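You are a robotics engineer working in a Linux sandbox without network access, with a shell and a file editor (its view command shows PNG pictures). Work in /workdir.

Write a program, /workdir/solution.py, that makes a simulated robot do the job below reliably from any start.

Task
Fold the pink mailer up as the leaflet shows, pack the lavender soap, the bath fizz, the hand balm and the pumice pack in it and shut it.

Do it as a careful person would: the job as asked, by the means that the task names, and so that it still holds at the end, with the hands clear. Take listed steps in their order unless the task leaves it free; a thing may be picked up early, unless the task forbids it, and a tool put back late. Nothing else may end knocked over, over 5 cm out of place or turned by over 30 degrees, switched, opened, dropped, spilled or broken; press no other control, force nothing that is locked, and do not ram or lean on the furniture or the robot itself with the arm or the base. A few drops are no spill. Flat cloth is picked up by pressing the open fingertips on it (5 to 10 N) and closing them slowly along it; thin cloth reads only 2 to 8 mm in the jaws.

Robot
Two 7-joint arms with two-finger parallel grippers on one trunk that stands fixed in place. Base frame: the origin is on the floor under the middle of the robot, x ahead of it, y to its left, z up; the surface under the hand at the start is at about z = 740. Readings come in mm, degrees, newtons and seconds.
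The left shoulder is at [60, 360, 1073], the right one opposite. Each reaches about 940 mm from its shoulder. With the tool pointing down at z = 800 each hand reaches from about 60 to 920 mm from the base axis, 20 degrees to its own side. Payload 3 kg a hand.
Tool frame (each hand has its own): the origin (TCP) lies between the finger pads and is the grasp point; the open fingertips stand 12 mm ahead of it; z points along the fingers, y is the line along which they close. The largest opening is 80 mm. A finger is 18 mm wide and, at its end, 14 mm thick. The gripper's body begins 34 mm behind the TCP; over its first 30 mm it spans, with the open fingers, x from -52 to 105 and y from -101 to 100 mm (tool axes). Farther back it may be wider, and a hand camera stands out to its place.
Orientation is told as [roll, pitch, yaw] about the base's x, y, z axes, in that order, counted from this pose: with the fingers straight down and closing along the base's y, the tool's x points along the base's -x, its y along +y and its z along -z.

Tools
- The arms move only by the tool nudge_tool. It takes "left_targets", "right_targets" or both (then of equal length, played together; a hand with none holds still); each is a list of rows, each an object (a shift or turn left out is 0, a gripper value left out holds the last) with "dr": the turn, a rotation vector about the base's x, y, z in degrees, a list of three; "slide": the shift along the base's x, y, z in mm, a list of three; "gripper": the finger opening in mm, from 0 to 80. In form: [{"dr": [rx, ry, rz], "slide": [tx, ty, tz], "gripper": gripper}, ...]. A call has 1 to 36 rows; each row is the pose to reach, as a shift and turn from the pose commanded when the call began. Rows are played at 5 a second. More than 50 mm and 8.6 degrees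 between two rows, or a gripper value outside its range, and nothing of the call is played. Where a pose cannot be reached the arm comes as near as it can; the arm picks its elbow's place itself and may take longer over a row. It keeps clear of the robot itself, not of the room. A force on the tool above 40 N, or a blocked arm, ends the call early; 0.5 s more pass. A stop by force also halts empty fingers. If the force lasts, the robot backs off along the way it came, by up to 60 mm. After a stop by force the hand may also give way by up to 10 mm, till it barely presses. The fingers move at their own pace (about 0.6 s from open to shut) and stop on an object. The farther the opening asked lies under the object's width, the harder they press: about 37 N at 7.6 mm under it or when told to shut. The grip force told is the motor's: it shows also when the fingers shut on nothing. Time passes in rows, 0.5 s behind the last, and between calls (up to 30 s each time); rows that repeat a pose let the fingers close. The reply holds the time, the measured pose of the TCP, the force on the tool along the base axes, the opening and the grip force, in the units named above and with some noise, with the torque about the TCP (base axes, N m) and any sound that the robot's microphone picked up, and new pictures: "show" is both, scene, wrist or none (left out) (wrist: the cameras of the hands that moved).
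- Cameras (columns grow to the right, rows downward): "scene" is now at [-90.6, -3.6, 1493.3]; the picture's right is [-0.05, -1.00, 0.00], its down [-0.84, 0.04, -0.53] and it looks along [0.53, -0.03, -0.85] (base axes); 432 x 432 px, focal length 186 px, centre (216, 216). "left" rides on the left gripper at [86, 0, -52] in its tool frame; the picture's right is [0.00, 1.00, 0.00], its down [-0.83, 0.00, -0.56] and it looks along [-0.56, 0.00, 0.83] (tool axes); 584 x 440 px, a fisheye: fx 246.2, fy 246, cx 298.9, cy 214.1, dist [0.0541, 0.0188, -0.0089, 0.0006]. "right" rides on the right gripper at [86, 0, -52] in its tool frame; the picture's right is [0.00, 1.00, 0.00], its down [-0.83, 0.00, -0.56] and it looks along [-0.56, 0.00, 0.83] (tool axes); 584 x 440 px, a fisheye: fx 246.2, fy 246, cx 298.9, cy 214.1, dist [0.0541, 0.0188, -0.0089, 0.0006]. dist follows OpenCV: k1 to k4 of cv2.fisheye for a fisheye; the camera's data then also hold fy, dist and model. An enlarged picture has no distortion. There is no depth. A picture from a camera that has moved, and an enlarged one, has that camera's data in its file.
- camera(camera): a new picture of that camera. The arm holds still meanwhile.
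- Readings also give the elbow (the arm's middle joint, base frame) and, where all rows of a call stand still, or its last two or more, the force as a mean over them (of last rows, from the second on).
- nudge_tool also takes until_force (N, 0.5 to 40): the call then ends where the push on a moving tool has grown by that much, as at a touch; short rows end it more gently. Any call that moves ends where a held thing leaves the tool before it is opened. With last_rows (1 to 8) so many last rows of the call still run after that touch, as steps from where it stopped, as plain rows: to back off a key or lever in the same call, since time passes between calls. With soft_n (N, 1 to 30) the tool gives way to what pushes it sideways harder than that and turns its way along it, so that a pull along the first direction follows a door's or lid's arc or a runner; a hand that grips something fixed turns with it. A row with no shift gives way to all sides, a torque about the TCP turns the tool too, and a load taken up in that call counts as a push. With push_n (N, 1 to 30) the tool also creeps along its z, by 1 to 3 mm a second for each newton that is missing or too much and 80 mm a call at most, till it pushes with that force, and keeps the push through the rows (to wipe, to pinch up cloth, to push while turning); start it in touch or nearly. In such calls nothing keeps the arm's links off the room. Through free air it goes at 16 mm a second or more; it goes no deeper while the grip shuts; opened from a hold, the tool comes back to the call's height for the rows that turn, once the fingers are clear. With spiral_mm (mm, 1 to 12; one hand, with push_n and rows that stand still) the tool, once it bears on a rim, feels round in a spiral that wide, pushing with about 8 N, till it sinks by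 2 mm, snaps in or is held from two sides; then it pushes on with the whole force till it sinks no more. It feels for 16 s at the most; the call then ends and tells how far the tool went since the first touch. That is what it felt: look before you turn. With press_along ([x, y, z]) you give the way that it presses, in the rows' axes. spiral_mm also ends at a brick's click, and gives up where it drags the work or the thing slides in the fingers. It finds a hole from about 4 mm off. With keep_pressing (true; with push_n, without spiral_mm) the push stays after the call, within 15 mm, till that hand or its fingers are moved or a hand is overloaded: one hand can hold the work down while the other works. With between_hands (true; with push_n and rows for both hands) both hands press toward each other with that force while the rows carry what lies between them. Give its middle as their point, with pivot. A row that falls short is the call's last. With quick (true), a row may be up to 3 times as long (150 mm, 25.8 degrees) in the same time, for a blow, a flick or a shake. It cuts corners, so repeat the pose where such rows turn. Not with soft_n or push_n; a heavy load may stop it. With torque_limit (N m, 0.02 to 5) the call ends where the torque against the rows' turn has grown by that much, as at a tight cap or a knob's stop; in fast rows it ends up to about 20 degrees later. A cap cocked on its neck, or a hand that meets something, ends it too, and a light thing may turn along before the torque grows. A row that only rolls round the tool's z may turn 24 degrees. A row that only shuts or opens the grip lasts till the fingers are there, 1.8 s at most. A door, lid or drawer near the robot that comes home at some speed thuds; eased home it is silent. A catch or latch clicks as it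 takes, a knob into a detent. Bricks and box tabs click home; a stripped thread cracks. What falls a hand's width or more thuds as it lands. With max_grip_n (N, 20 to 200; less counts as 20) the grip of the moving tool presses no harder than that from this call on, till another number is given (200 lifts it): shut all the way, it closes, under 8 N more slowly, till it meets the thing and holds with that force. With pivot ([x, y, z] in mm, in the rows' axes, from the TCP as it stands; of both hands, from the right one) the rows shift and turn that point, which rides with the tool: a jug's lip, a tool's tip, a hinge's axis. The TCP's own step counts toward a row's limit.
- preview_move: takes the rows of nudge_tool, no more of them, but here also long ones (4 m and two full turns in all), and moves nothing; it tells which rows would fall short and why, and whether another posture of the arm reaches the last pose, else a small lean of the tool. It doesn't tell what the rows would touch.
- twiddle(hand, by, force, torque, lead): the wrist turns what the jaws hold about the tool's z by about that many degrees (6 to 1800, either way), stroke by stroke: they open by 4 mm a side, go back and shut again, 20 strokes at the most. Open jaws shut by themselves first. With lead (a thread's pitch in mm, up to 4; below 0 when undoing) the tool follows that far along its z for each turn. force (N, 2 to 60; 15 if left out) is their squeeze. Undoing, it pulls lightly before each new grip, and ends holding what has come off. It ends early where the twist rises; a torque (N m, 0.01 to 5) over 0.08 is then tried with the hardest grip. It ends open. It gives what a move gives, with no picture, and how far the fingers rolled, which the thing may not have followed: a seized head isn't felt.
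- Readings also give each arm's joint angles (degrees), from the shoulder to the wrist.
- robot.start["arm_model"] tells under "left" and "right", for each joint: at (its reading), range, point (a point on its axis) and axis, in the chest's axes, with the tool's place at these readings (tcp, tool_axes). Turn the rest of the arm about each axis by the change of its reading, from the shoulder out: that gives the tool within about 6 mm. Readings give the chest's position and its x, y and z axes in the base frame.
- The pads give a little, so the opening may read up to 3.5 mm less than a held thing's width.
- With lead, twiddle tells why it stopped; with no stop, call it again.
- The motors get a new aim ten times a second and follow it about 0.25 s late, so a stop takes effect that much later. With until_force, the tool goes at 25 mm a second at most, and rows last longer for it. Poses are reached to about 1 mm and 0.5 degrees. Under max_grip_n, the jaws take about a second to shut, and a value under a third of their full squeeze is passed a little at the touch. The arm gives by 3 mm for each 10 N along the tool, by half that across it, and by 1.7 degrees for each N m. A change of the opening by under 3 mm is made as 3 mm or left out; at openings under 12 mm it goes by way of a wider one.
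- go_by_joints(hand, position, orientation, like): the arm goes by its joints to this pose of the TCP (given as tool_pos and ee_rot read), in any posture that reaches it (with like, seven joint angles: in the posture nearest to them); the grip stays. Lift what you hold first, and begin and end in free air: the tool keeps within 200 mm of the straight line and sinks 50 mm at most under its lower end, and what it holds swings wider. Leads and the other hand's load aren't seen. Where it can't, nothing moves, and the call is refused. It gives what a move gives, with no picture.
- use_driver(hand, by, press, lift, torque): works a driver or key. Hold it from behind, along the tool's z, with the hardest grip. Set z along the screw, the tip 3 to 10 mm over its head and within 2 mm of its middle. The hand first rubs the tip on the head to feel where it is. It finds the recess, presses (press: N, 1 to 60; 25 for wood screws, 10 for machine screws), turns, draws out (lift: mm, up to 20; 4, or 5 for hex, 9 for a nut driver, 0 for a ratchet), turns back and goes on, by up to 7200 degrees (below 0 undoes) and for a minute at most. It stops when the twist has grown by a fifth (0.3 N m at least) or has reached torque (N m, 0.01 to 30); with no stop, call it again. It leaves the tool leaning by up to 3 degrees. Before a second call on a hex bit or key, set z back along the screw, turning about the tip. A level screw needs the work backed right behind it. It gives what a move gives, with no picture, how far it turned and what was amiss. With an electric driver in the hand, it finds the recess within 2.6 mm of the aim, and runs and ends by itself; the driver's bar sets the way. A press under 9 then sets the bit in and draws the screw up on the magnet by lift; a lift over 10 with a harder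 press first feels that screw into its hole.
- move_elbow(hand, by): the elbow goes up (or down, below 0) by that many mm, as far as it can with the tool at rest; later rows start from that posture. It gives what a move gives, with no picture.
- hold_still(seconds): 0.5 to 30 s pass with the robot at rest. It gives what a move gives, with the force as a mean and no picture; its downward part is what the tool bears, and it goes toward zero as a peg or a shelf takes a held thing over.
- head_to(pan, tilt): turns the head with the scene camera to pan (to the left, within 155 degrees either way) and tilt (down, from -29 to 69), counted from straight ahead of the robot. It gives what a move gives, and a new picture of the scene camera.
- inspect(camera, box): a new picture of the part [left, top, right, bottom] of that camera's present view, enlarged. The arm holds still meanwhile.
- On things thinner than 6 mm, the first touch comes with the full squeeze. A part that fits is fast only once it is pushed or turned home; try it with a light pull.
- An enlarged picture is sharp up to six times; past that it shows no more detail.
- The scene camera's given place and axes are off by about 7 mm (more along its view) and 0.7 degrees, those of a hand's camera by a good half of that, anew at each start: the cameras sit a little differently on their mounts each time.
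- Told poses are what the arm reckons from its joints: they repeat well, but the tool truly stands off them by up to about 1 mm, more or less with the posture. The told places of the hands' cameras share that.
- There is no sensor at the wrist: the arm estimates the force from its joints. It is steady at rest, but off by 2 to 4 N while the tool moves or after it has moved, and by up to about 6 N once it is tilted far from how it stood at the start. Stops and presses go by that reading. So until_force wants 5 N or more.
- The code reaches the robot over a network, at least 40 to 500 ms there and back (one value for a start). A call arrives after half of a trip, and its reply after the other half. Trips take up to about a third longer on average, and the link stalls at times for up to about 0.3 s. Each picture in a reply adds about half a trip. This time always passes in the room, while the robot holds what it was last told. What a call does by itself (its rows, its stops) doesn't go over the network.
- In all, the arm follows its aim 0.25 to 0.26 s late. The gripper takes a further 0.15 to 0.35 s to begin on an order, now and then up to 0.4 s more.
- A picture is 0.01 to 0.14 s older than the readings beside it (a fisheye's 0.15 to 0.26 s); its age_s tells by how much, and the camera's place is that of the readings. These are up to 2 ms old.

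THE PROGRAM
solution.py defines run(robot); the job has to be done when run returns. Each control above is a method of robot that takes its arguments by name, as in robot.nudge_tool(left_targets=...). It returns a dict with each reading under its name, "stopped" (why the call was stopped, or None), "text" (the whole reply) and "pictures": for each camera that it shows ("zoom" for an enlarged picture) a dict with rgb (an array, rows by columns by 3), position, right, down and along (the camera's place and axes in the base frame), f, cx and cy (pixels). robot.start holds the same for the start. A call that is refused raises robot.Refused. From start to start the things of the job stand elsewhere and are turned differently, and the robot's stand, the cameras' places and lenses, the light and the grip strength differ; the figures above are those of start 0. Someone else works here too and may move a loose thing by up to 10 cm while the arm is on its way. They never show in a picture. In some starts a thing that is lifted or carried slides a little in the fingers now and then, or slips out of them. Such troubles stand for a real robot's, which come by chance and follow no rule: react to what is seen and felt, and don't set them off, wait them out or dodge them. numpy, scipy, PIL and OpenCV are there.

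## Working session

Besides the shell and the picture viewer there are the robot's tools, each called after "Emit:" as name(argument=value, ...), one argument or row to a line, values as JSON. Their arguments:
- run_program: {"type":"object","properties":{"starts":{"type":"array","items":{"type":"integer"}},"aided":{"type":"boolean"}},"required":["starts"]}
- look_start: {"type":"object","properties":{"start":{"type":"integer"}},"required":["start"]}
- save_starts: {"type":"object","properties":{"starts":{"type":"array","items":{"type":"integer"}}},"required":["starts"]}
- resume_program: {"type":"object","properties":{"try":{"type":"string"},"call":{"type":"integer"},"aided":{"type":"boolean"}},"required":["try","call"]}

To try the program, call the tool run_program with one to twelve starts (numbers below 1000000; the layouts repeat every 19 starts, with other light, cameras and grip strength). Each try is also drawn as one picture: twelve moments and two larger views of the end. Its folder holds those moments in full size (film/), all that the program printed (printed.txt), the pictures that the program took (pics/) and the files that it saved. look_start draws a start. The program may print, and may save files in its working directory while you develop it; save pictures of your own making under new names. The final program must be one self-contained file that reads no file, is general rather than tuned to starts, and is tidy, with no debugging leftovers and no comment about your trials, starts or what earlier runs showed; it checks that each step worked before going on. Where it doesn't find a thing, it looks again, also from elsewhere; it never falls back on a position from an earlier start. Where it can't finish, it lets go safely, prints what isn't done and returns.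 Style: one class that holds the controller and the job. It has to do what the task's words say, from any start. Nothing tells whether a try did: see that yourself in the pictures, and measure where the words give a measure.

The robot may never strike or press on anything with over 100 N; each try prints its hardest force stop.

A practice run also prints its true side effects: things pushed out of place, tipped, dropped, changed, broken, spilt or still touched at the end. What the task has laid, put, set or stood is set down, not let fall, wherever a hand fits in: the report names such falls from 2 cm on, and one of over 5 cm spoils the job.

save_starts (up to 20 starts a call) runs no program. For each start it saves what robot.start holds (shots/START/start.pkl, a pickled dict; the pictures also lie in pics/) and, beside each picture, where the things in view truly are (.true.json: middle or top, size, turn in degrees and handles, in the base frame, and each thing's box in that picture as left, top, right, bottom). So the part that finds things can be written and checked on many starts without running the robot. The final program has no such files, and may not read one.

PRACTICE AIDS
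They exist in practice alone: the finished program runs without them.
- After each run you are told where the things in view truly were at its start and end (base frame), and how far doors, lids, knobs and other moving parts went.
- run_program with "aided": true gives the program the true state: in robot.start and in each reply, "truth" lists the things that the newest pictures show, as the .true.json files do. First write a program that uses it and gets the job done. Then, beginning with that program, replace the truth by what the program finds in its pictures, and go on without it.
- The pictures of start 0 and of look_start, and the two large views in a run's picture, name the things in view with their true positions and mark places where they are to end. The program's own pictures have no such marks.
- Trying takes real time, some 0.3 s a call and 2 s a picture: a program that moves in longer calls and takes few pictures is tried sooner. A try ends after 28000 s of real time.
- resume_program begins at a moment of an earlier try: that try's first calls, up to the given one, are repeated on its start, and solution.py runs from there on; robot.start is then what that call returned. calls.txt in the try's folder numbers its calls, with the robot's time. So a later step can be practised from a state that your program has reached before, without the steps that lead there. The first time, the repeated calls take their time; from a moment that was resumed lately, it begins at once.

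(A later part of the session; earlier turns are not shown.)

```bash
cd /workdir; cat src/c_see.py; cat src/z_dev.py; cat mk.sh exp.sh
```

```text
    # Seeing

    def view(self, camera, picture):
        """A picture with its colours taken against the table's, and a map of how pink each pixel is."""
        view = dict(picture, camera=camera, error=self.mounts[camera],
                    axes=np.array([picture[k] for k in ('right', 'down', 'along')]))
        view['colour'] = chroma(cv2.GaussianBlur(picture['rgb'], (0, 0), .6))
        if camera not in self.beige:
            table = sample(view['colour'], project(view, plane(np.arange(430, 650, 4), np.arange(-520, 520, 4))), 9)
            table = table[table[..., 2] < 9]
            table = table[table[:, 1] < np.percentile(table[:, 1], 20) + .06]
            self.beige[camera] = np.median(table, 0)
        view['colour'] -= self.beige[camera]
        red, blue = view['colour'][..., 0], view['colour'][..., 1]
        view['pink'] = np.clip(red / .17, 0, 1) * np.clip((blue + .12) / .08, 0, 1) * np.clip((.5 - blue) / .1, 0, 1)
        return view

    def snap(self, camera):
        return self.view(camera, self.robot.camera(camera=camera)['pictures'][camera])

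    def zoom(self, points, margin=9):
        """The scene camera's enlarged view of these points."""
        pixels, size = project(self.scene, points), len(self.scene['rgb'])
        half = min(np.ptp(pixels, axis=0).max() / 2 + margin, size / 2)
        centre = np.clip((pixels.min(0) + pixels.max(0)) / 2, half, size - half)
        box = [int(v) for v in (*(centre - half), *(centre + half))]
        return self.view('scene', self.robot.inspect(camera='scene', box=box)['pictures']['zoom'])

    def edges(self, view, frames, which=slice(None)):
        """The card's edges that this view should show as a step from pink to something else."""
        eye, M = eye_of(view), frames[EDGE_PANEL[which]]
        points = np.einsum('nij,nj->ni', M[:, :3, :3], EDGE_POINT[which]) + M[:, :3, 3]
        way, face = np.einsum('nij,nj->ni', M[:, :3, :3], EDGE_WAY[which]), M[:, :3, 2]
        out, sight = np.cross(way, face), unit(eye - points)
        facing, edge_on = (face * sight).sum(1), (out * sight).sum(1)
        points = points + HALF * np.sign(facing)[:, None] * face
        across = unit(np.cross(way, sight)) * np.sign(facing)[:, None]
        hidden, beyond = first_hit(frames, eye, np.r_[points, points + 5 * across]).reshape(2, -1)
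        cut_face = EDGE_CUT[which] & (edge_on > .3) & (beyond > -3)
        points += HALF * (~EDGE_CUT[which])[:, None] * out
        pixels = project(view, points)
        slope = np.stack([project(view, points + axis) - pixels for axis in np.eye(3)], -1)
        along = unit(np.einsum('nij,nj->ni', slope, way))
        normal = along[:, ::-1] * [1, -1]
        size = (np.einsum('nij,nj->ni', slope, across) * normal).sum(1)
        normal *= np.sign(size)[:, None]
        pixels += view['error'][6] * normal
        centre = (view['cx'], view['cy'])
        framed = (pixels > 4).all(1) & (pixels < np.array(view['pink'].shape[::-1]) - 5).all(1)
        if view['camera'] != 'scene':
            framed &= (np.linalg.norm(pixels - centre, axis=1) < 285) & (pixels[:, 1] < 370)
        keep = framed & (hidden > -2) & (np.abs(facing) > .2) & (cut_face | np.isinf(beyond))
        return dict(panel=EDGE_PANEL[which][keep], points=points[keep], pixels=pixels[keep], along=along[keep],
                    normal=normal[keep], size=np.abs(size[keep]), rate=np.einsum('ni,nij->nj', normal, slope)[keep])

    def steps(self, view, edges, reach):
        """How sharply the pink ends at each whole pixel within reach across each edge."""
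        offsets = (np.arange(-reach - 2, reach + 3)[:, None, None] * edges['normal'][:, None, None]
                   + np.array([-2, 0, 2])[:, None] * edges['along'][:, None, None])
        if not len(offsets):
            return np.zeros((0, 2 * reach + 1))
        pink = sample(view['pink'], edges['pixels'][:, None, None] + offsets, np.nan).mean(2)
        return np.nan_to_num(np.clip(pink[:, 1:-3] - pink[:, 3:-1] + .3 * (pink[:, :-4] - pink[:, 4:]), 0, None))

    def place_rates(self, edges):
        """Pixels that each edge moves across itself for a unit of the mailer's x, y and yaw."""
        arm = edges['points'][:, :2] - self.place[:2]
        rate = edges['rate']
        return np.c_[rate[:, :2], np.radians(rate[:, 1] * arm[:, 0] - rate[:, 0] * arm[:, 1])]

    def hunt(self, view):
        """Finds the mailer anywhere on the table by its pink outline in the scene camera."""
        xs, ys, eye = np.arange(60, 1000, 4.), np.arange(-640, 640, 4.), eye_of(view)
        pink = np.nan_to_num(sample(view['pink'], project(view, plane(xs, ys)), np.nan), nan=.4) - .4
        best = -np.inf
        for yaw in range(-180, 180, 4):
            shadow = np.zeros((241, 241), np.uint8)
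            for M, (_, outline, _) in zip(unfold((*self.place[:2], yaw), self.folds), PANELS.values()):
                corners = moved(M, outline) - eye
                corners = eye[:2] + corners[:, :2] * (TABLE - eye[2]) / corners[:, 2:] - self.place[:2]
                cv2.fillConvexPoly(shadow, np.round(corners[:, ::-1] / 4 + 120).astype(np.int32), 1)
            score = cv2.filter2D(pink, -1, shadow.astype(np.float32), borderType=cv2.BORDER_CONSTANT)
            if score.max() > best:
                row, column = np.unravel_index(score.argmax(), score.shape)
                best, found = score.max(), np.array([xs[row], ys[column], yaw])
        self.place = found

    def slide(self, reach):
        """Shifts and turns the mailer's place, within reach, to where its surer edges fit best."""
        frames = unfold(self.place, self.folds)
        unsure = [k for name, doubt in self.doubt.items() if doubt > 8 for k in carried_by(name)]
        span = np.linspace(-1, 1, 15)
        grid = np.stack(np.meshgrid(span, span, span / 3), -1).reshape(-1, 3) * reach
        score = -.01 * np.linalg.norm(grid * [1, 1, 3], axis=1)
        for view in self.views:
            edges = self.edges(view, frames, ~np.isin(EDGE_PANEL, unsure))
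            pixels = int(3 * reach) + 4
            steps = maximum_filter1d(np.minimum(self.steps(view, edges, pixels), .8), int(reach / 8) * 2 + 3)
            steps = cv2.blur(steps, (3, 1)) if len(steps) else steps
            index = np.round(self.place_rates(edges) @ grid.T + pixels).astype(int)
            score += np.take_along_axis(steps, np.clip(index, 0, 2 * pixels), 1).sum(0)
        self.place = self.place + grid[score.argmax()]

    def sharpness(self, name, angle):
        """How sharply the last pictures show each edge that a hinge carries, were it at this angle."""
        frames, which = unfold(self.place, {**self.folds, name: angle}), np.isin(EDGE_PANEL, carried_by(name))
        return np.concatenate([self.steps(view, self.edges(view, frames, which), 2).max(1) for view in self.views])

    def swing(self, name, doubt):
        """Turns one hinge, within the doubt, to where the edges that it carries fit best."""
        angles = self.folds.get(name, 0) + np.linspace(-doubt, doubt, int(doubt / 2) * 2 + 1)
        self.folds[name] = max(angles, key=lambda angle: (np.minimum(self.sharpness(name, angle), .8) - .15).sum())

    def refine(self, learn):
        """Least squares on the place, the doubtful hinges and, with learn, the cameras' mounts."""
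        names, count = list(self.doubt), 3 + len(self.doubt)
        prior = np.zeros((count + 21, count + 21))
        prior[:count, :count] = np.diag(1 / np.r_[30, 30, 10, list(self.doubt.values())] ** 2)
        prior[count:, count:] = self.trust if learn else np.eye(21) * 1e8
        change = np.zeros(count + 21)
        for reach in (12, 12, 8, 5, 3, 3, 3) if learn else (5, 4, 3, 3):
            frames, normal, pull, hits = unfold(self.place, self.folds), prior.copy(), -prior @ change, []
            for view in self.views:
                edges = self.edges(view, frames)
                steps, offsets = self.steps(view, edges, reach + 1), np.arange(-reach, reach + 1)
                peak = (steps[:, 1:-1] * np.exp(-.5 * (offsets / reach) ** 2)).argmax(1)
                before, top, after = (steps[np.arange(len(peak)), peak + k] for k in range(3))
                gap = offsets[peak] + np.clip((after - before) / np.maximum(4 * top - 2 * (before + after), 1e-3), -.5, .5)
                rates = np.zeros((len(gap), count + 21))
                rates[:, :3] = self.place_rates(edges)
                for k, name in enumerate(names):
                    a, b = moved(frames[NAMES.index(name)], PANELS[name][1][:2])
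                    speed = np.radians(np.cross(unit(b - a), edges['points'] - a))
                    rates[:, 3 + k] = (speed * edges['rate']).sum(1) * np.isin(edges['panel'], carried_by(name))
                first, ray = count + 7 * list(self.mounts).index(view['camera']), edges['points'] - eye_of(view)
                rates[:, first:first + 3] = -edges['rate'] @ view['axes'].T
                rates[:, first + 3:first + 6] = np.cross(ray, edges['rate']) @ view['axes'].T / 1000
                rates[:, first + 6] = 1
                spread = np.hypot(.6, .7 * edges['size'])
                weight = (top > .35) / (1 + (gap / (spread * max(reach / 3, 1))) ** 2) ** 2 / spread ** 2
                mount = rates[:, first:first + 7] * WOBBLE[view['camera']]
                weighted = np.c_[rates, gap] * weight[:, None]
                weighted -= (mount * weight[:, None]) @ np.linalg.solve(np.eye(7) + mount.T @ (mount * weight[:, None]), mount.T @ weighted)
                normal += rates.T @ weighted[:, :-1]
                pull += rates.T @ weighted[:, -1]
                hits.append(np.c_[edges['panel'], (top > .35) & (np.abs(gap) < 1.7 * spread)])
            step = np.linalg.solve(normal, pull)
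            change += step
            self.place = self.place + step[:3]
            self.folds.update({name: self.folds.get(name, 0) + step[3 + k] for k, name in enumerate(names)})
            for error, delta in zip(self.mounts.values(), step[count:].reshape(3, 7)):
                error += delta
        if learn:
            self.trust = np.linalg.inv(np.linalg.inv(normal)[count:, count:])
        self.hits = np.concatenate(hits)

    def belief(self):
        return self.place, dict(self.folds), dict(self.doubt), self.trust, np.array(list(self.mounts.values()))

    def adopt(self, place, folds, doubt, trust, errors):
        self.place, self.folds, self.doubt, self.trust = place, dict(folds), dict(doubt), trust
        for error, value in zip(self.mounts.values(), errors):
            error[:] = value

    def fit(self, reach, least, learn):
        """Fits the card to fresh pictures, in the shape expected or in one that a mishap may have left.

        If too few of its edges show, all stays as it was.
        """
        corners = [moved(M, outline) for M, (_, outline, _) in zip(unfold(self.place, self.folds), PANELS.values())]
        self.views = [self.zoom(np.concatenate(corners))] + [self.snap(hand) for hand in SIDE]
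        before, fits = self.belief(), []
        for shape in [{}] + self.other_shapes:
            for name, angle_and_doubt in shape.items():
                self.expect(name, *angle_and_doubt)
            self.slide(reach)
            for name, doubt in self.doubt.items():
                if doubt > 4:
                    self.swing(name, doubt)
            self.refine(learn)
            fits.append((self.seen(), self.hits, self.belief()))
            self.adopt(*before)
            if fits[0][0] > .66:
                break
        share, self.hits, found = max(fits, key=lambda fit: fit[0])
        if share > least:
            self.adopt(*found)
            self.doubt, self.other_shapes = {name: min(doubt, 6) for name, doubt in self.doubt.items()}, []
        return share > least

    def seen(self, *names):
        """The share of these panels' expected edges (of all, with no name) that the last fit found."""
        hits = self.hits[np.isin(self.hits[:, 0], [NAMES.index(name) for name in names or NAMES]), 1]
        return hits.sum() / (len(hits) + 4)

    def expect(self, name, angle, doubt=0):
        """Notes where a hinge should now stand, and by how much the next look may correct that."""
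        self.folds[name] = angle
        doubts = {**self.doubt, name: doubt}
        self.doubt = {name: doubts[name] for name in NAMES if doubts.get(name)}

    def look(self, learn=False):
        """With the hands at home: finds the mailer near where it was, else anywhere, else from elsewhere."""
        least = .55 if learn else .48
        if self.place.any() and self.fit(28, least, learn):
            return
        for lookout in LOOKOUTS:
            self.stand(lookout)
            self.hunt(self.snap('scene'))
            if self.fit(20, least, learn):
                return self.home()
        raise RuntimeError('the mailer is not to be seen')

    def glance(self, learn=False):
        """With the hands at work, and hiding part of it: corrects the mailer's place a little."""
        need(self.fit(14, .5 if learn else .25, learn), 'the mailer is not where it should be')

    def coloured(self, view, name):
        """Which pixels have this gift's colour."""
        _, _, hue, strength = GIFTS[name]
        along, across = np.moveaxis(view['colour'][..., :2] @ turn(UP, hue)[:2, :2], -1, 0)
        mask = ((along > strength) & (np.abs(across) < .4 * along)).astype(np.uint8)
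        return cv2.morphologyEx(cv2.morphologyEx(mask, cv2.MORPH_CLOSE, np.ones((3, 3))), cv2.MORPH_OPEN, np.ones((2, 2)))

    def spot(self, views, name):
        """A gift's x, y and yaw on the table, from the view in which it best has its size; else None."""
        length, width = GIFTS[name][:2]
        found = []
        for view in views:
            mask, eye = self.coloured(view, name), eye_of(view)
            for blob in sorted(cv2.findContours(mask, cv2.RETR_EXTERNAL, cv2.CHAIN_APPROX_NONE)[0], key=len)[-4:]:
                pixels = blob[:, 0].astype(float)
                rays = rays_of(view, pixels)
                whole = (pixels > 1).all() and (pixels < np.array(mask.shape[::-1]) - 2).all()
                if not whole or len(blob) < 20 or rays[:, 2].max() > -.15:
                    continue
                foot, top = (cv2.convexHull((eye + rays * (z - eye[2]) / rays[:, 2:])[:, :2].astype(np.float32))
                             for z in (TABLE, TABLE + GIFT_HEIGHT))
                area, both = cv2.intersectConvexConvex(foot, top)
                if area > .5 * length * width:
                    (x, y), (a, b), yaw = cv2.minAreaRect(both)
                    found.append((max(abs(max(a, b) - length), abs(min(a, b) - width)), x, y, yaw + 90 * (a < b)))
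        return np.array(min(found)[1:]) if found and min(found)[0] < 12 else None

    def find_gifts(self, *names):
        for lookout in LOOKOUTS:
            self.stand(lookout)
            views = [self.zoom(plane((380, 800), (40 * side, 540 * side)).reshape(-1, 3)) for side in SIDE.values()]
            views += [self.snap(hand) for hand in SIDE]
            for name in set(names) - set(self.gifts):
                found = self.spot(views, name)
                if found is not None:
                    self.gifts[name] = found
            if set(names) <= set(self.gifts):
                return self.home() if lookout != LOOKOUTS[0] else None
        raise RuntimeError(' and '.join(sorted(set(names) - set(self.gifts))) + ' not found')

    def survey(self):
        """Finds the table's near edge and the line on which the leaflet stands."""
        xs, ys = np.arange(150, 1050, 4.), np.arange(-600, 600, 4.)
        red, blue, light = np.moveaxis(sample(self.scene['colour'], project(self.scene, plane(xs, ys)), 9), -1, 0)
        table = (np.hypot(red, blue) < .09) & (light > -.45)
        white = (red < .06) & (blue > .07) & (blue < .35) & (light > -.25)
        self.edge = xs[np.argmax(np.convolve(table[:, 50:-50].mean(1) > .3, np.ones(8), 'valid') == 8)]
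        likely, best = np.outer((xs > self.edge + 330) & (xs < self.edge + 680), np.abs(ys) < 250), -np.inf
        for angle in range(-30, 31, 2):
            M = cv2.getRotationMatrix2D((150, 160), angle, 1)
            paper, wood, there = (cv2.blur(cv2.warpAffine(mask.astype(np.float32), M, mask.shape[::-1]), size)
                                  for mask, size in ((white, (101, 5)), (table, (101, 5)), (likely, (1, 1))))
            score = paper[5:] * (wood[:-5] + .5 - paper[:-5]) * there[5:]
            if score.max() > best:
                best, (row, column) = score.max(), np.unravel_index(score.argmax(), score.shape)
                ends = cv2.invertAffineTransform(M) @ [[column - 54, column + 54], [row + 2.5] * 2, [1, 1]]
                self.leaflet = np.c_[xs[0] + 4 * ends[1], ys[0] + 4 * ends[0]]

    def room(self, points):
        """How far these points stay clear of the leaflet."""
        a, b = self.leaflet
        way, offset = unit(b - a), np.asarray(points)[..., :2] - a
        ahead, along = offset @ (-way[1], way[0]), offset @ way
        aside = np.maximum(-along, along - np.linalg.norm(b - a))
        return np.where((ahead > 0) & (aside > 0), np.hypot(ahead, aside), np.maximum(ahead, aside))


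# ---- development only ----
import pickle, sys, base64, time
TN={'front wall':'front','back wall':'back','lid':'lid','tuck flap':'tuck'}
for a_,b_ in (('left','-'),('right','+')):
    TN.update({a_+' outer wall':'outer'+b_,a_+' wall top':'top'+b_,a_+' inner wall':'inner'+b_,a_+' front ear':'front ear'+b_,a_+' back ear':'back ear'+b_,a_+' lid wing':'wing'+b_})
SHORT={'base':'B'}|{n:(''.join(w[0] for w in n.split())+n[-1] if ' ' in n else n[:2]+n[-1] if n[-1] in '+-' else n[:2]) for n in NAMES[1:]}
def true_state(t):
    folds={TN[k]:v['now'] for k,v in t.items() if k in TN}; m=t.get('pink mailer')
    if m is None: return None,folds
    c=np.array(m['centre'][:2],float); yaws=[]
    for n,a in (('front wall',0),('back wall',0),('lid',0),('left outer wall',90),('right outer wall',90)):
        if n in t: ax=t[n]['axis']; yaws.append((np.degrees(np.arctan2(ax[1],ax[0]))+a-m['yaw']+90)%180-90)
    yaw=m['yaw']+(np.clip(np.mean(yaws),-.5,.5) if yaws else 0); R=turn(UP,yaw)[:2,:2]; cs=[c]
    for n,p in {'back wall':(0,51.6),'front wall':(0,-51.6),'left outer wall':(-98.3,0),'right outer wall':(98.3,0)}.items():
        if n in t: cs.append(t[n]['pivot'][:2]-R@p)
    return np.array([*np.mean(cs,0),yaw]),folds
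def ints(v): return '['+' '.join('%.0f'%x for x in v)+']'
class Proxy:
    def __init__(s,robot): s.r=robot; s.start=robot.start; s.Refused=robot.Refused; s.calls=0; s.truth={}; s.pics=[]; s.t=0; s.notes=[]
    def __getattr__(s,n):
        def call(**k):
            s.calls+=1; r=getattr(s.r,n)(**k); t={x['name'].replace('pink mailer ',''):x for x in r.get('truth',[])}
            if n in('camera','inspect','head_to'): s.truth.update(t); s.pics+=[(k.get('camera','scene'),p) for p in r['pictures'].values()]
            else: s.truth=t; s.pics=[]; s.t=r.get('time',s.t)
            if n=='move_elbow': log('  elbow',k['hand'],ints(r[k['hand']+'_joint angles']),r['stopped'],[l for l in r['text'].split('\n') if not l.startswith(('time','left_','right_','chest','head pan','left joints allow','right joints allow','stops so far'))])
            if n=='go_by_joints': log('  tidied',k['hand'],ints(r[k['hand']+'_joint angles']),r['stopped'] or '',*[l for l in r['text'].split('\n') if not l.startswith(('time','left_','right_','chest','head pan','left joints allow','right joints allow','stops so far'))])
            return r
        return call
LOG=open('log.txt','w',buffering=1)
def log(*a): print(*a,file=LOG)
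def both(*a): log(*a); sys.stdout.write(' '.join(map(str,a))+'\n')
def packed_pics(pics): return [(c,dict(p,rgb=cv2.imencode('.png',p['rgb'])[1])) for c,p in pics]
STATE=('mounts','trust','beige','gifts','place','folds','doubt','other_shapes','sign','held','edge','leaflet')
HELP=False; RESUME=None
class Dev(MailerPacker):
    n=0
    def where(s):
        f=sys._getframe(2)
        while f.f_code.co_name in('send','play','together','move','rise','grip','pinch','stand','feel_table','hold_down','fit','look','glance','touch','release','<lambda>'): f=f.f_back
        return '%s:%d'%(f.f_code.co_name,f.f_lineno)
    def state(s): return pickle.loads(pickle.dumps({k:getattr(s,k) for k in STATE if hasattr(s,k)}))
    def send(s,rows,options):
        try: return super().send(rows,options)
        finally:
            tp,tf=true_state(s.robot.truth); R=turn(UP,s.place[2]); out='%3d t%.0f %s'%(s.robot.calls,s.robot.t,s.where())
            for h in rows:
                tip=moved(s.local(s.pose(h)),(0,0,12)); out+=' %s[%.0f %.0f %.1f] F%s w%.1f'%(h[0].upper(),*tip,ints(R.T@s.reply[h+'_wrist_force']*[s.sign,1,1]),s.reply[h+'_width'])
                q=s.reply[h+'_joint angles']
                if abs(q[2])>70 or s.where().startswith('pin_front'): out+=' q'+ints(q[:3])
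            if tp is not None:
                m=s.robot.truth['pink mailer']; out+=' box'+ints([*(R.T[:2,:2]@(tp-s.place)[:2]*[s.sign,1]),m['centre'][2]-741,wrap(tp[2]-s.place[2])*s.sign])
            out+=' '+' '.join('%s%.0f'%(SHORT[k]+'=',v) for k,v in tf.items() if abs(v)>2.5 and not(abs(v-90)<2.5 and k[-1] in'+-' and 'wing' not in k))
            note=[l for l in s.reply['text'].split('\n') if not l.startswith(('time','left_','right_','chest','head pan','left joints allow','right joints allow','stops so far'))]
            note=' | '.join(note); log(out,'TOUCH' if 'as was asked' in note else ('NOTE '+note[:260] if note else ''))
            if note and 'as was asked' not in note and note!='heard: click': log('    q',ints(s.reply['left_joint angles']),ints(s.reply['right_joint angles']))
    def fit(s,reach,least,learn):
        prior=s.state(); s.robot.pics=[]; t0=time.process_time(); ok=super().fit(reach,least,learn); tp,tf=true_state(s.robot.truth); s.n+=1; w=s.where()
        pickle.dump(dict(prior=prior,args=(reach,least,learn),truth=s.robot.truth,pics=packed_pics(s.robot.pics),where=w),open('f%02d_%s.pkl'%(s.n,w.split(':')[0]),'wb'))
        out='# f%02d %s ok=%d seen %.2f n%d cpu%.1f at%s'%(s.n,w,ok,s.seen(),len(s.hits),time.process_time()-t0,ints(s.place)); bad=not ok
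        if tp is not None:
            e=s.place-tp; e[2]=wrap(e[2]); out+=' err[%.1f %.1f %.1f]'%tuple(e); bad|=(np.abs(e)>((9,9,3) if learn else (5,5,3))).any()
        out+=' '+' '.join('%s=%.0f/%s(%.1f)'%(SHORT[k],s.folds[k],'%.0f'%tf[k] if k in tf else '?',s.seen(k)) for k in prior['doubt'])
        wrong=[k for k in prior['doubt'] if k in tf and abs(tf[k]-s.folds[k])>12 and 'ear' not in k]
        if HELP and tp is not None and (bad or wrong) and (ok or s.place.any()) and np.linalg.norm((tp-prior['place'])[:2])<reach*1.5:
            s.place=s.place-e; s.folds.update({k:tf[k] for k in prior['doubt'] if k in tf}); s.doubt={k:min(d,6) for k,d in s.doubt.items()}; ok=True; both(out,'HELPED')
        else: log(out)
        return ok
    def spot(s,views,name):
        g=super().spot(views,name); t=s.robot.truth.get(name)
        log('  spot',name,None if g is None else ints(g),'' if t is None else 'true'+ints([*t['centre'],t['yaw'],t.get('tilt',0)]))
        return g
    def packed(s,name):
        ok=super().packed(name); t=s.robot.truth.get(name); tp,_=true_state(s.robot.truth)
        log('  packed',name,ok,'' if t is None or tp is None else ints([*moved(np.linalg.inv(on_table(*tp)),t['centre']),(t['yaw']-tp[2])%180-90,t.get('tilt',0)])); return ok
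    def survey(s):
        super().survey(); log('edge',s.edge,'leaflet',ints(s.leaflet.ravel()))
    def route(s):
        r=super().route(); log('route',r[0],ints(r[1][0]),ints(r[1][6]),ints(r[1][-1])); return r
    def insist(s,what,step):
        k=[w for w,_ in MailerPacker.steps_of_job(s)].index(what); pickle.dump(dict(s.state(),step=k,call=s.robot.calls),open('s%02d.pkl'%k,'wb'))
        log('== %d %s call %d t=%.0f'%(k,what,s.robot.calls,s.robot.t))
        def logged():
            try: step()
            except Exception as e: log('!! FAILED',what,repr(e)); raise
        return super().insist(what,logged)
    def steps_of_job(s):
        steps=super().steps_of_job()
        if RESUME:
            st=pickle.loads(base64.b64decode(RESUME)); s.__dict__.update({k:st[k] for k in STATE if k in st}); s.mirror(s.sign); s.scene=s.snap('scene'); steps=steps[st['step']:]
        return steps[:LAST] if not RESUME else steps
LAST=99
def run(robot):
    p=Proxy(robot); Dev(p).run(); log('== end call %d t=%.0f'%(p.calls,p.t)); print('t=%.0f'%p.t)
# sh mk.sh [final]
cat src/a_head.py src/b_move.py src/c_see.py src/d_job.py > solution.py
[ "$1" = final ] || cat src/z_dev.py >> solution.py
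# sh exp.sh RUNDIR sKK expfile : solution = sources + dev tail + experiment with the state of that step
cat src/a_head.py src/b_move.py src/c_see.py src/d_job.py src/z_dev.py > solution.py
echo "STATE0='$(base64 -w0 runs/$1/$2.pkl)'" >> solution.py
cat >> solution.py <<'EOP'
def setup(robot):
    p=Proxy(robot); s=Dev(p); st=pickle.loads(base64.b64decode(STATE0)); s.__dict__.update({k:st[k] for k in STATE if k in st}); s.mirror(s.sign)
    p.truth={x['name'].replace('pink mailer ',''):x for x in robot.start.get('truth',[])}
    return s
EOP
cat $3 >> solution.py
```

```bash
cd /workdir; ls runs | tail -5; ls runs/076*; ls dev; cat dev/ik9.py; cat dev/mock.py; nproc
```

```text
076_start18
076_start3
076_start4
076_start7
076_start8
runs/076_start10:
calls.txt
f01_take_stock.pkl
f02_take_stock.pkl
f03_insist.pkl
f04_clear_table.pkl
f05_lay_out.pkl
f06_lay_out.pkl
f07_get_under_front.pkl
f08_raise_walls.pkl
f09_turn_round.pkl
f10_check_ear.pkl
f11_steady_lid.pkl
f12_steady_lid.pkl
f13_check_ear.pkl
f14_check_side.pkl
f15_fold_front_ear.pkl
f16_check_ear.pkl
f17_check_ear.pkl
f18_check_side.pkl
f19_pack.pkl
f20_pack.pkl
f21_pack.pkl
f22_pack.pkl
f23_fold_flaps.pkl
f24_shut.pkl
film
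film.png
log.txt
pics
printed.txt
s00.pkl
s01.pkl
s02.pkl
s03.pkl
s04.pkl
s05.pkl
s06.pkl
s07.pkl
s08.pkl
s09.pkl
s10.pkl
s11.pkl
s12.pkl
s13.pkl
s14.pkl
s15.pkl
s16.pkl
solution.py

runs/076_start11:
calls.txt
f01_take_stock.pkl
f02_take_stock.pkl
f03_insist.pkl
f04_clear_table.pkl
f05_lay_out.pkl
f06_lay_out.pkl
f07_get_under_front.pkl
f08_raise_walls.pkl
f09_turn_round.pkl
f10_check_ear.pkl
f11_steady_lid.pkl
f12_steady_lid.pkl
f13_check_ear.pkl
f14_check_side.pkl
f15_insist.pkl
f16_steady_lid.pkl
f17_check_side.pkl
f18_insist.pkl
f19_steady_lid.pkl
f20_check_side.pkl
f21_insist.pkl
f22_steady_lid.pkl
f23_check_side.pkl
film
film.png
log.txt
pics
printed.txt
s00.pkl
s01.pkl
s02.pkl
s03.pkl
s04.pkl
s05.pkl
s06.pkl
s07.pkl
solution.py

runs/076_start12:
calls.txt
f01_take_stock.pkl
f02_take_stock.pkl
f03_clear_table.pkl
f04_lay_out.pkl
f05_lay_out.pkl
f06_get_under_front.pkl
f07_insist.pkl
f08_get_under_front.pkl
f09_insist.pkl
f10_get_under_front.pkl
f11_raise_walls.pkl
f12_turn_round.pkl
f13_check_ear.pkl
f14_steady_lid.pkl
f15_steady_lid.pkl
f16_check_ear.pkl
f17_check_side.pkl
f18_fold_front_ear.pkl
f19_check_ear.pkl
f20_check_ear.pkl
f21_check_side.pkl
f22_insist.pkl
f23_pack.pkl
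f24_pack.pkl
f25_pack.pkl
f26_pack.pkl
f27_fold_flaps.pkl
f28_shut.pkl
film
film.png
log.txt
pics
printed.txt
s00.pkl
s01.pkl
s02.pkl
s03.pkl
s04.pkl
s05.pkl
s06.pkl
s07.pkl
s08.pkl
s09.pkl
s10.pkl
s11.pkl
s12.pkl
s13.pkl
s14.pkl
s15.pkl
s16.pkl
solution.py

runs/076_start13:
calls.txt
f01_take_stock.pkl
f02_take_stock.pkl
f03_insist.pkl
f04_clear_table.pkl
f05_lay_out.pkl
f06_lay_out.pkl
f07_get_under_front.pkl
f08_insist.pkl
f09_get_under_front.pkl
f10_raise_walls.pkl
f11_turn_round.pkl
f12_check_ear.pkl
f13_steady_lid.pkl
f14_steady_lid.pkl
f15_check_ear.pkl
f16_check_side.pkl
f17_fold_front_ear.pkl
f18_check_ear.pkl
f19_check_ear.pkl
f20_check_side.pkl
f21_pack.pkl
f22_pack.pkl
f23_pack.pkl
f24_pack.pkl
f25_fold_flaps.pkl
f26_shut.pkl
film
film.png
log.txt
pics
printed.txt
s00.pkl
s01.pkl
s02.pkl
s03.pkl
s04.pkl
s05.pkl
s06.pkl
s07.pkl
s08.pkl
s09.pkl
s10.pkl
s11.pkl
s12.pkl
s13.pkl
s14.pkl
s15.pkl
s16.pkl
solution.py

runs/076_start15:
calls.txt
f01_take_stock.pkl
f02_take_stock.pkl
f03_clear_table.pkl
f04_lay_out.pkl
f05_lay_out.pkl
f06_get_under_front.pkl
f07_raise_walls.pkl
f08_turn_round.pkl
f09_check_ear.pkl
f10_steady_lid.pkl
f11_steady_lid.pkl
f12_check_ear.pkl
f13_check_side.pkl
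f14_fold_front_ear.pkl
f15_check_ear.pkl
f16_check_ear.pkl
f17_check_side.pkl
f18_pack.pkl
f19_pack.pkl
f20_pack.pkl
f21_pack.pkl
f22_fold_flaps.pkl
f23_shut.pkl
film
film.png
log.txt
pics
printed.txt
s00.pkl
s01.pkl
s02.pkl
s03.pkl
s04.pkl
s05.pkl
s06.pkl
s07.pkl
s08.pkl
s09.pkl
s10.pkl
s11.pkl
s12.pkl
s13.pkl
s14.pkl
s15.pkl
s16.pkl
solution.py

runs/076_start16:
calls.txt
f01_take_stock.pkl
f02_take_stock.pkl
f03_insist.pkl
f04_clear_table.pkl
f05_lay_out.pkl
f06_lay_out.pkl
f07_get_under_front.pkl
f08_raise_walls.pkl
f09_turn_round.pkl
f10_check_ear.pkl
f11_steady_lid.pkl
f12_steady_lid.pkl
f13_check_ear.pkl
f14_check_side.pkl
f15_fold_front_ear.pkl
f16_check_ear.pkl
f17_check_ear.pkl
f18_check_side.pkl
f19_pack.pkl
f20_pack.pkl
f21_pack.pkl
f22_pack.pkl
f23_fold_flaps.pkl
f24_shut.pkl
film
film.png
log.txt
pics
printed.txt
s00.pkl
s01.pkl
s02.pkl
s03.pkl
s04.pkl
s05.pkl
s06.pkl
s07.pkl
s08.pkl
s09.pkl
s10.pkl
s11.pkl
s12.pkl
s13.pkl
s14.pkl
s15.pkl
s16.pkl
solution.py

runs/076_start17:
calls.txt
f01_take_stock.pkl
f02_take_stock.pkl
f03_clear_table.pkl
f04_lay_out.pkl
f05_lay_out.pkl
f06_get_under_front.pkl
f07_insist.pkl
f08_get_under_front.pkl
f09_insist.pkl
f10_get_under_front.pkl
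f11_insist.pkl
f12_get_under_front.pkl
film
film.png
log.txt
pics
printed.txt
s00.pkl
s01.pkl
s02.pkl
s03.pkl
solution.py

runs/076_start18:
calls.txt
f01_take_stock.pkl
f02_take_stock.pkl
f03_clear_table.pkl
f04_lay_out.pkl
f05_lay_out.pkl
f06_get_under_front.pkl
f07_raise_walls.pkl
f08_turn_round.pkl
f09_check_ear.pkl
f10_steady_lid.pkl
f11_steady_lid.pkl
f12_check_ear.pkl
f13_check_side.pkl
f14_fold_front_ear.pkl
f15_check_ear.pkl
f16_check_ear.pkl
f17_check_side.pkl
f18_pack.pkl
f19_insist.pkl
f20_pack.pkl
f21_pack.pkl
f22_pack.pkl
f23_fold_flaps.pkl
f24_shut.pkl
film
film.png
log.txt
pics
printed.txt
s00.pkl
s01.pkl
s02.pkl
s03.pkl
s04.pkl
s05.pkl
s06.pkl
s07.pkl
s08.pkl
s09.pkl
s10.pkl
s11.pkl
s12.pkl
s13.pkl
s14.pkl
s15.pkl
s16.pkl
solution.py

runs/076_start3:
calls.txt
f01_take_stock.pkl
f02_take_stock.pkl
f03_clear_table.pkl
f04_lay_out.pkl
f05_lay_out.pkl
f06_get_under_front.pkl
f07_raise_walls.pkl
f08_turn_round.pkl
f09_check_ear.pkl
f10_steady_lid.pkl
f11_steady_lid.pkl
f12_check_ear.pkl
f13_check_side.pkl
f14_insist.pkl
f15_steady_lid.pkl
f16_check_side.pkl
f17_insist.pkl
f18_steady_lid.pkl
f19_check_side.pkl
f20_insist.pkl
f21_steady_lid.pkl
f22_check_side.pkl
film
film.png
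log.txt
pics
printed.txt
s00.pkl
s01.pkl
s02.pkl
s03.pkl
s04.pkl
s05.pkl
s06.pkl
s07.pkl
solution.py

runs/076_start4:
calls.txt
f01_take_stock.pkl
f02_take_stock.pkl
f03_clear_table.pkl
f04_lay_out.pkl
f05_lay_out.pkl
f06_get_under_front.pkl
f07_raise_walls.pkl
f08_turn_round.pkl
f09_check_ear.pkl
f10_steady_lid.pkl
f11_steady_lid.pkl
f12_check_ear.pkl
f13_check_side.pkl
f14_insist.pkl
f15_steady_lid.pkl
f16_check_side.pkl
f17_insist.pkl
f18_steady_lid.pkl
f19_check_side.pkl
f20_insist.pkl
f21_steady_lid.pkl
f22_check_side.pkl
film
film.png
log.txt
pics
printed.txt
s00.pkl
s01.pkl
s02.pkl
s03.pkl
s04.pkl
s05.pkl
s06.pkl
s07.pkl
solution.py

runs/076_start7:
calls.txt
f01_take_stock.pkl
f02_take_stock.pkl
f03_clear_table.pkl
f04_lay_out.pkl
f05_lay_out.pkl
f06_get_under_front.pkl
f07_raise_walls.pkl
f08_turn_round.pkl
f09_check_ear.pkl
f10_steady_lid.pkl
f11_steady_lid.pkl
f12_check_ear.pkl
f13_insist.pkl
f14_steady_lid.pkl
f15_check_ear.pkl
f16_check_side.pkl
f17_fold_front_ear.pkl
f18_check_ear.pkl
f19_check_ear.pkl
f20_check_side.pkl
f21_pack.pkl
f22_pack.pkl
f23_pack.pkl
f24_pack.pkl
f25_fold_flaps.pkl
f26_shut.pkl
film
film.png
log.txt
pics
printed.txt
s00.pkl
s01.pkl
s02.pkl
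s03.pkl
s04.pkl
s05.pkl
s06.pkl
s07.pkl
s08.pkl
s09.pkl
s10.pkl
s11.pkl
s12.pkl
s13.pkl
s14.pkl
s15.pkl
s16.pkl
solution.py

runs/076_start8:
calls.txt
f01_take_stock.pkl
f02_take_stock.pkl
f03_clear_table.pkl
f04_lay_out.pkl
f05_lay_out.pkl
f06_get_under_front.pkl
f07_raise_walls.pkl
f08_turn_round.pkl
f09_check_ear.pkl
f10_steady_lid.pkl
f11_steady_lid.pkl
f12_check_ear.pkl
f13_check_side.pkl
f14_insist.pkl
f15_steady_lid.pkl
f16_check_side.pkl
f17_insist.pkl
f18_steady_lid.pkl
f19_check_side.pkl
f20_insist.pkl
f21_steady_lid.pkl
f22_check_side.pkl
film
film.png
log.txt
pics
printed.txt
s00.pkl
s01.pkl
s02.pkl
s03.pkl
s04.pkl
s05.pkl
s06.pkl
s07.pkl
solution.py
arm.py
cal.pkl
col.py
e1.py
e2.py
e3.py
e4.py
e5.py
e6.py
e7.py
e8.py
final.py
frames.json
ik2.py
ik3.py
ik4.py
ik5.py
ik6.py
ik7.py
ik8.py
ik9.py
iksim.py
job.py
job_053.py
lib0.py
mock.py
off.py
p0.py
p2.py
p3.py
r.py
r_053.py
sheet.py
src_061
src_069
t1.py
t1b.py
t2.py
t3.py
t4.py
t5.py
tail.py
top.py
v1.py
v2.py
v3.py
vt.py
import sys; sys.path.insert(0,'dev')
from ik8 import *
G,C=load(); mv=G['moved']; about=G['about']; Y=G['Y_AXIS']; fr=G['frame']
def solve(h,q,M):
    q=np.array(q,float)
    for _ in range(8): q=ik(h,q,M[:3,3],M[:3,:3])
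    return q
def family(h,q,M,q3s):
    out=[]; q=solve(h,q,M)
    for d in(1,-1):
        p=q.copy(); n0=None
        for _ in range(140):
            n=np.linalg.svd(fk(h,p)[2])[2][-1]
            n*=np.sign(n@n0) if n0 is not None else d*np.sign(n[2]); n0=n; p=ik(h,p+1.5*n,M[:3,3],M[:3,:3]); out.append(p)
    out=np.array([p for p in out if -30<p[5] and np.linalg.norm(fk(h,p)[0]-M[:3,3])<1])
    return [out[np.abs(out[:,4]-v).argmin()] for v in q3s]
def bulge(h,q):
    p=parts(h,q); s=-1 if h=='left' else 1
    return np.array([p['w']+s*80*p['a6']+(p['e']-p['w'])*t for t in(0,.15,.3)]+[p['w']+s*40*p['a6'],p['w']])
def dist(ql,qr): return np.linalg.norm(bulge('left',ql)[:,None]-bulge('right',qr)[None],axis=2).min()
print([int(dist(a,b)) for _,a,b in D])
for x in(430,478,574):
  m=Mock(); s=C(m); s.place=np.array((x,67,-179.)); s.mirror(-1)
  H=family('right',[18,41,32,126,52,-4,-95],s.placed(C.pressing(5,7)),(40,60,88))
  for dx,lean in((0,0),(56,0),(56,10),(56,18),(70,18)):
    M=C.behind_front(139); c=mv(M,(-7.5,0,11.5)); M=fr((dx,0,0))@about(c,Y,lean)@M
    W=family('left',[-38,49,57,150,10,-6,-96],s.placed(M),(-20,15,50,95))
    print(x,dx,lean,' | '.join('q3=%.0f q6=%.0f: '%(w[2],w[5])+' '.join('%.0f'%dist(w,h) for h in H) for w in W))
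"""Dry run: kinematic only; vision stubbed; checks row limits and counts time."""
import sys,os,pickle,runpy,numpy as np,io,contextlib,tempfile
from scipy.spatial.transform import Rotation as Rot
class Refused(Exception): pass
class Mock:
    Refused=Refused
    def __init__(s):
        s.start=pickle.load(open('/workdir/shots/11/start.pkl','rb')); s.t=0; s.calls=0; s.r=dict(s.start); s.r['stopped']=None; s.r['text']='time'; s.w=3
    def out(s): s.calls+=1; s.r['time']=s.t; return dict(s.r)
    def nudge_tool(s,**k):
        n=0; s.r['stopped']=None; s.r['text']='time'
        for h in ('left','right'):
            rows=k.get(h+'_targets')
            if not rows: continue
            assert 1<=len(rows)<=36; n=len(rows); p,R=np.zeros(3),Rot.identity()
            for i,r in enumerate(rows):
                q,Q=np.array(r['slide']),Rot.from_rotvec(r['dr'],degrees=True)
                assert np.linalg.norm(q-p)<=50 and np.degrees((Q*R.inv()).magnitude())<=8.6,'row %d %s %s'%(i,q-p,np.degrees((Q*R.inv()).magnitude()))
                p,R=q,Q
                if 'gripper' in r: assert 0<=r['gripper']<=80; s.r[h+'_width']=max(r['gripper'],s.w if k.get('max_grip_n')==20 else 3)
            if k.get('until_force') in(6,14,20): p=p*(.5 if k['until_force']==6 else .1); s.r['stopped']=s.r['text']='as was asked'
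            s.r[h+'_tool_pos']=(s.r[h+'_tool_pos']+p).round(2).tolist()
            s.r[h+'_ee_rot']=(R*Rot.from_euler('xyz',s.r[h+'_ee_rot'],degrees=True)).as_euler('xyz',degrees=True).tolist()
        s.t+=.2*n+.8; return s.out()
    def camera(s,camera): s.t+=.5; return dict(s.out(),pictures={camera:s.start['pictures'][camera]})
    def inspect(s,camera,box): assert min(box)>=0 and max(box)<=432; s.t+=.5; return dict(s.out(),pictures={'zoom':s.start['pictures'][camera]})
    def head_to(s,**k): return s.camera('scene')
    def hold_still(s,seconds): s.t+=seconds; return s.out()
    def __getattr__(s,n): return lambda **k: s.out()
os.chdir(tempfile.mkdtemp()); G={}; exec(compile(open('/workdir/solution.py').read(),'solution.py','exec'),G); C=G['MailerPacker']; m=Mock()
real_fit=C.fit; real_grip=C.best_grip
def fit(s,reach,least,learn):
    if not s.gifts and not s.folds: return real_fit(s,reach,least,learn)
    p=s.place; f=dict(s.folds); real_fit(s,reach,2,False); s.place=p; s.folds=f
    for k,v in dict(front=85,back=78,tuck=55).items():
        if s.doubt.get(k,0)>20: s.folds[k]=v
    for k in ('wing+','wing-'):
        if k in s.doubt: s.folds[k]=100
    for k in s.doubt:
        if 'ear' in k: s.folds[k]=88
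    s.other_shapes=[]
    if s.doubt.get('lid',0)>20: s.folds['lid']=90
    s.doubt={k:min(d,6) for k,d in s.doubt.items()}; return True
def grip(s,name,*a):
    r=real_grip(s,name,*a); m.w=r[2]; m.last=s.gifts[name]; return r
real_spot=C.spot
C.fit=fit; C.best_grip=grip; C.spot=lambda s,v,n: real_spot(s,v,n) if len(v)>1 else m.last; real_packed=C.packed; C.packed=lambda s,n: real_packed(s,n) or True
real_check=C.check_side; real_sharp=C.sharpness
def check(s):
    try: real_check(s)
    except RuntimeError: pass
C.check_side=check; C.sharpness=lambda s,*a: np.zeros(3) if s.gifts=={} and s.folds.get('tuck') else real_sharp(s,*a)
G['run'](m); print('mock: %d calls, %.0f s'%(m.calls,m.t))
if os.path.exists('log.txt'): os.system('cp log.txt /tmp/mock_log.txt')
2
```

```bash
cd /workdir; for s in 3 15; do echo "--- $s"; awk '/^== 5 /,/^== 7 /' runs/076_start$s/log.txt | cut -c1-210; done; echo; awk '/^== 9 /,/^== 10 /' runs/076_start15/log.txt | cut -c1-210
```

```text
--- 3
== 5 fold in the first front ear call 112 t=207
113 t211 fold_front_ear:1061 R[178 -80 22.2] F[-1 1 -1] w80.0 box[0 -2 0 -0] fr=90 ba=76 
114 t215 fold_front_ear:1062 R[107 -30 22.6] F[-1 0 1] w80.0 box[1 -2 1 -0] fe+=163 fr=90 
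115 t218 fold_front_ear:1064 R[197 -25 99.9] F[-1 0 -2] w80.0 box[1 -2 1 -0] fr=90 fe+=87 ba=75 
# f09 check_ear:1051 ok=1 seen 0.62 n371 cpu0.3 at[470 -2 -90] err[1.4 0.6 0.1] fr=90/90(0.7) ba=74/75(0.0) li=-8/?(0.2) fe+=89/87(0.2)
== 6 fold in the first back ear call 118 t=218
119 t221 free_front:1029 L[-69 -53 24.0] F[-0 -1 0] w35.9 q[-102 -28 149] box[1 -1 0 -0] fr=85 fe+=87 ba=75 
120 t222 free_front:1031 L[-67 -53 112.8] F[-0 0 -0] w35.9 q[-86 -13 128] box[1 -1 0 -0] fr=85 fe+=87 
# f10 steady_lid:1095 ok=1 seen 0.64 n419 cpu0.2 at[470 -2 -90] err[1.5 0.6 0.0] fr=85/85(0.8) ba=75/?(0.0) li=-9/?(0.2) fe+=85/87(0.3)
124 t227 take_lid:1088 L[-70 101 132.6] F[-3 -0 -1] w55.9 box[0 -1 0 -0] li=-11 fe+=87 ba=75 
125 t229 take_lid:1089 L[-70 101 133.3] F[-2 -0 0] w2.9 box[-0 -2 1 -0] li=-10 fe+=87 
126 t231 steady_lid:1098 L[-70 57 142.8] F[-1 -0 9] w2.9 q[-54 57 72] box[-0 4 1 -1] li=-10 fe+=87 
# f11 steady_lid:1101 ok=1 seen 0.81 n378 cpu0.3 at[476 -1 -91] err[1.0 1.0 -0.0] fr=85/?(0.9) ba=95/?(0.0) li=-8/-10(0.2) fe+=87/87(0.5)
130 t237 fold_back_ear:1076 R[130 22 25.9] F[0 1 -1] w80.0 box[1 -1 1 0] fe+=87 li=-10 
131 t239 fold_back_ear:1077 R[98 0 26.4] F[8 3 -1] w40.8 box[-8 -18 0 -5] be+=48 fe+=87 li=-10 ba=92 
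132 t244 fold_back_ear:1078 R[197 10 120.1] F[-2 -1 -1] w40.4 box[-1 -12 1 -1] li=-4 be+=23 ba=89 
133 t246 fold_back_ear:1079 R[193 22 26.5] F[-1 -0 0] w80.0 box[-0 -12 1 -1] be+=23 li=-4 fe+=87 
134 t248 fold_back_ear:1080 R[131 24 28.3] F[29 -11 7] w74.8 box[-12 8 2 2] be+=96 fe+=87 li=-4 
136 t255 fold_back_ear:1082 R[197 10 100.4] F[-2 -1 -1] w80.0 box[-0 -3 0 1] li=-6 be+=93 fe+=87 
# f12 check_ear:1051 ok=1 seen 0.77 n368 cpu0.4 at[475 -1 -90] err[1.6 0.2 -0.1] fr=84/?(0.8) ba=92/?(0.6) li=-5/-6(0.1) fe+=91/87(0.5) be+=93/93(0.3)
== 7 fold up the first side call 139 t=255
--- 15
== 5 fold in the first front ear call 121 t=218
122 t222 fold_front_ear:1061 L[178 -80 22.1] F[1 0 1] w79.6 box[1 -1 1 0] fr=90 ba=76 
123 t226 fold_front_ear:1062 L[107 -31 22.4] F[0 1 0] w79.6 box[1 -2 0 -0] fe-=165 fr=90 
124 t229 fold_front_ear:1064 L[197 -25 100.3] F[1 0 -0] w79.6 box[1 -1 1 0] fr=90 fe-=85 ba=76 
# f09 check_ear:1051 ok=1 seen 0.59 n376 cpu0.4 at[471 -0 270] err[0.7 -0.5 0.1] fr=90/90(0.8) ba=74/75(0.0) li=-7/?(0.2) fe-=85/85(0.4)
== 6 fold in the first back ear call 127 t=229
128 t231 free_front:1029 R[-70 -53 25.8] F[0 2 2] w35.9 box[1 -1 0 0] fr=85 fe-=85 ba=75 
129 t233 free_front:1031 R[-70 -51 114.7] F[0 1 1] w35.9 box[1 -1 0 0] fr=85 fe-=85 
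# f10 steady_lid:1095 ok=1 seen 0.66 n426 cpu0.2 at[471 -0 270] err[0.4 -0.3 -0.1] fr=85/85(0.9) ba=74/?(0.0) li=-8/?(0.1) fe-=84/85(0.5)
133 t238 take_lid:1088 R[-73 102 135.5] F[1 2 0] w55.9 box[0 -1 0 -0] li=-10 fe-=85 
134 t239 take_lid:1089 R[-72 101 135.9] F[1 1 2] w2.9 box[0 0 1 -0] li=-9 fe-=85 
135 t242 steady_lid:1098 R[-72 58 144.5] F[0 -0 11] w2.9 box[1 7 1 -0] li=-10 fe-=85 
# f11 steady_lid:1101 ok=1 seen 0.81 n397 cpu0.2 at[478 0 270] err[0.0 -0.7 -0.3] fr=85/?(0.9) ba=95/?(0.0) li=-8/-10(0.1) fe-=84/85(0.6)
139 t248 fold_back_ear:1076 L[130 22 25.9] F[-0 -3 -0] w79.6 box[1 -0 1 -0] fe-=85 li=-10 
140 t250 fold_back_ear:1077 L[95 -1 26.2] F[6 1 -1] w40.6 box[-10 -20 0 -7] be-=21 wi+=3 fe-=85 li=-10 ba=92 
141 t254 fold_back_ear:1078 L[197 11 120.0] F[2 -1 1] w40.0 box[-1 -13 1 -1] be-=20 ba=87 
142 t256 fold_back_ear:1079 L[193 22 25.7] F[-0 -2 0] w80.1 box[-1 -12 1 -1] be-=20 fe-=85 
143 t259 fold_back_ear:1080 L[120 24 26.5] F[2 -2 -1] w79.8 box[-1 1 1 1] be-=146 fe-=85 wi-=-5 li=-7 ba=94 
145 t265 fold_back_ear:1082 L[197 11 99.8] F[-0 -1 -1] w80.1 box[-0 -0 0 0] li=-7 fe-=85 ba=94 
# f12 check_ear:1051 ok=1 seen 0.77 n402 cpu0.4 at[478 -1 269] err[-0.2 -0.4 -0.1] fr=84/?(0.9) ba=93/94(0.7) li=-6/-7(0.1) fe-=87/85(0.5) be-=132/?(0.5)
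== 7 fold up the first side call 148 t=265

== 9 fold in the second back ear call 187 t=332
188 t339 fold_back_ear:1076 R[131 22 25.7] F[-1 0 0] w79.8 box[-0 0 1 -0] fe+=84 fr=88 
189 t341 fold_back_ear:1077 R[94 -2 26.4] F[4 1 1] w40.3 box[-2 0 2 0] fe+=110 be+=106 fr=89 
190 t345 fold_back_ear:1078 R[198 11 120.9] F[0 1 1] w40.0 box[-0 -0 2 -0] fr=89 ba=91 
191 t347 fold_back_ear:1079 R[195 22 25.7] F[1 1 1] w80.1 box[-0 0 2 -0] fr=89 be+=52 
192 t350 fold_back_ear:1080 R[121 24 25.8] F[2 0 2] w79.8 box[-2 1 1 1] be+=144 fe+=84 fr=88 
194 t356 fold_back_ear:1082 R[197 11 99.8] F[1 1 2] w80.1 box[-0 -0 1 -0] fr=88 ba=90 
# f16 check_ear:1051 ok=1 seen 0.61 n310 cpu0.3 at[481 -1 269] err[0.3 -0.7 0.2] li=-3/?(0.2) fe+=86/?(0.3) be+=83/?(0.6)
== 10 fold up the second side call 197 t=356
```

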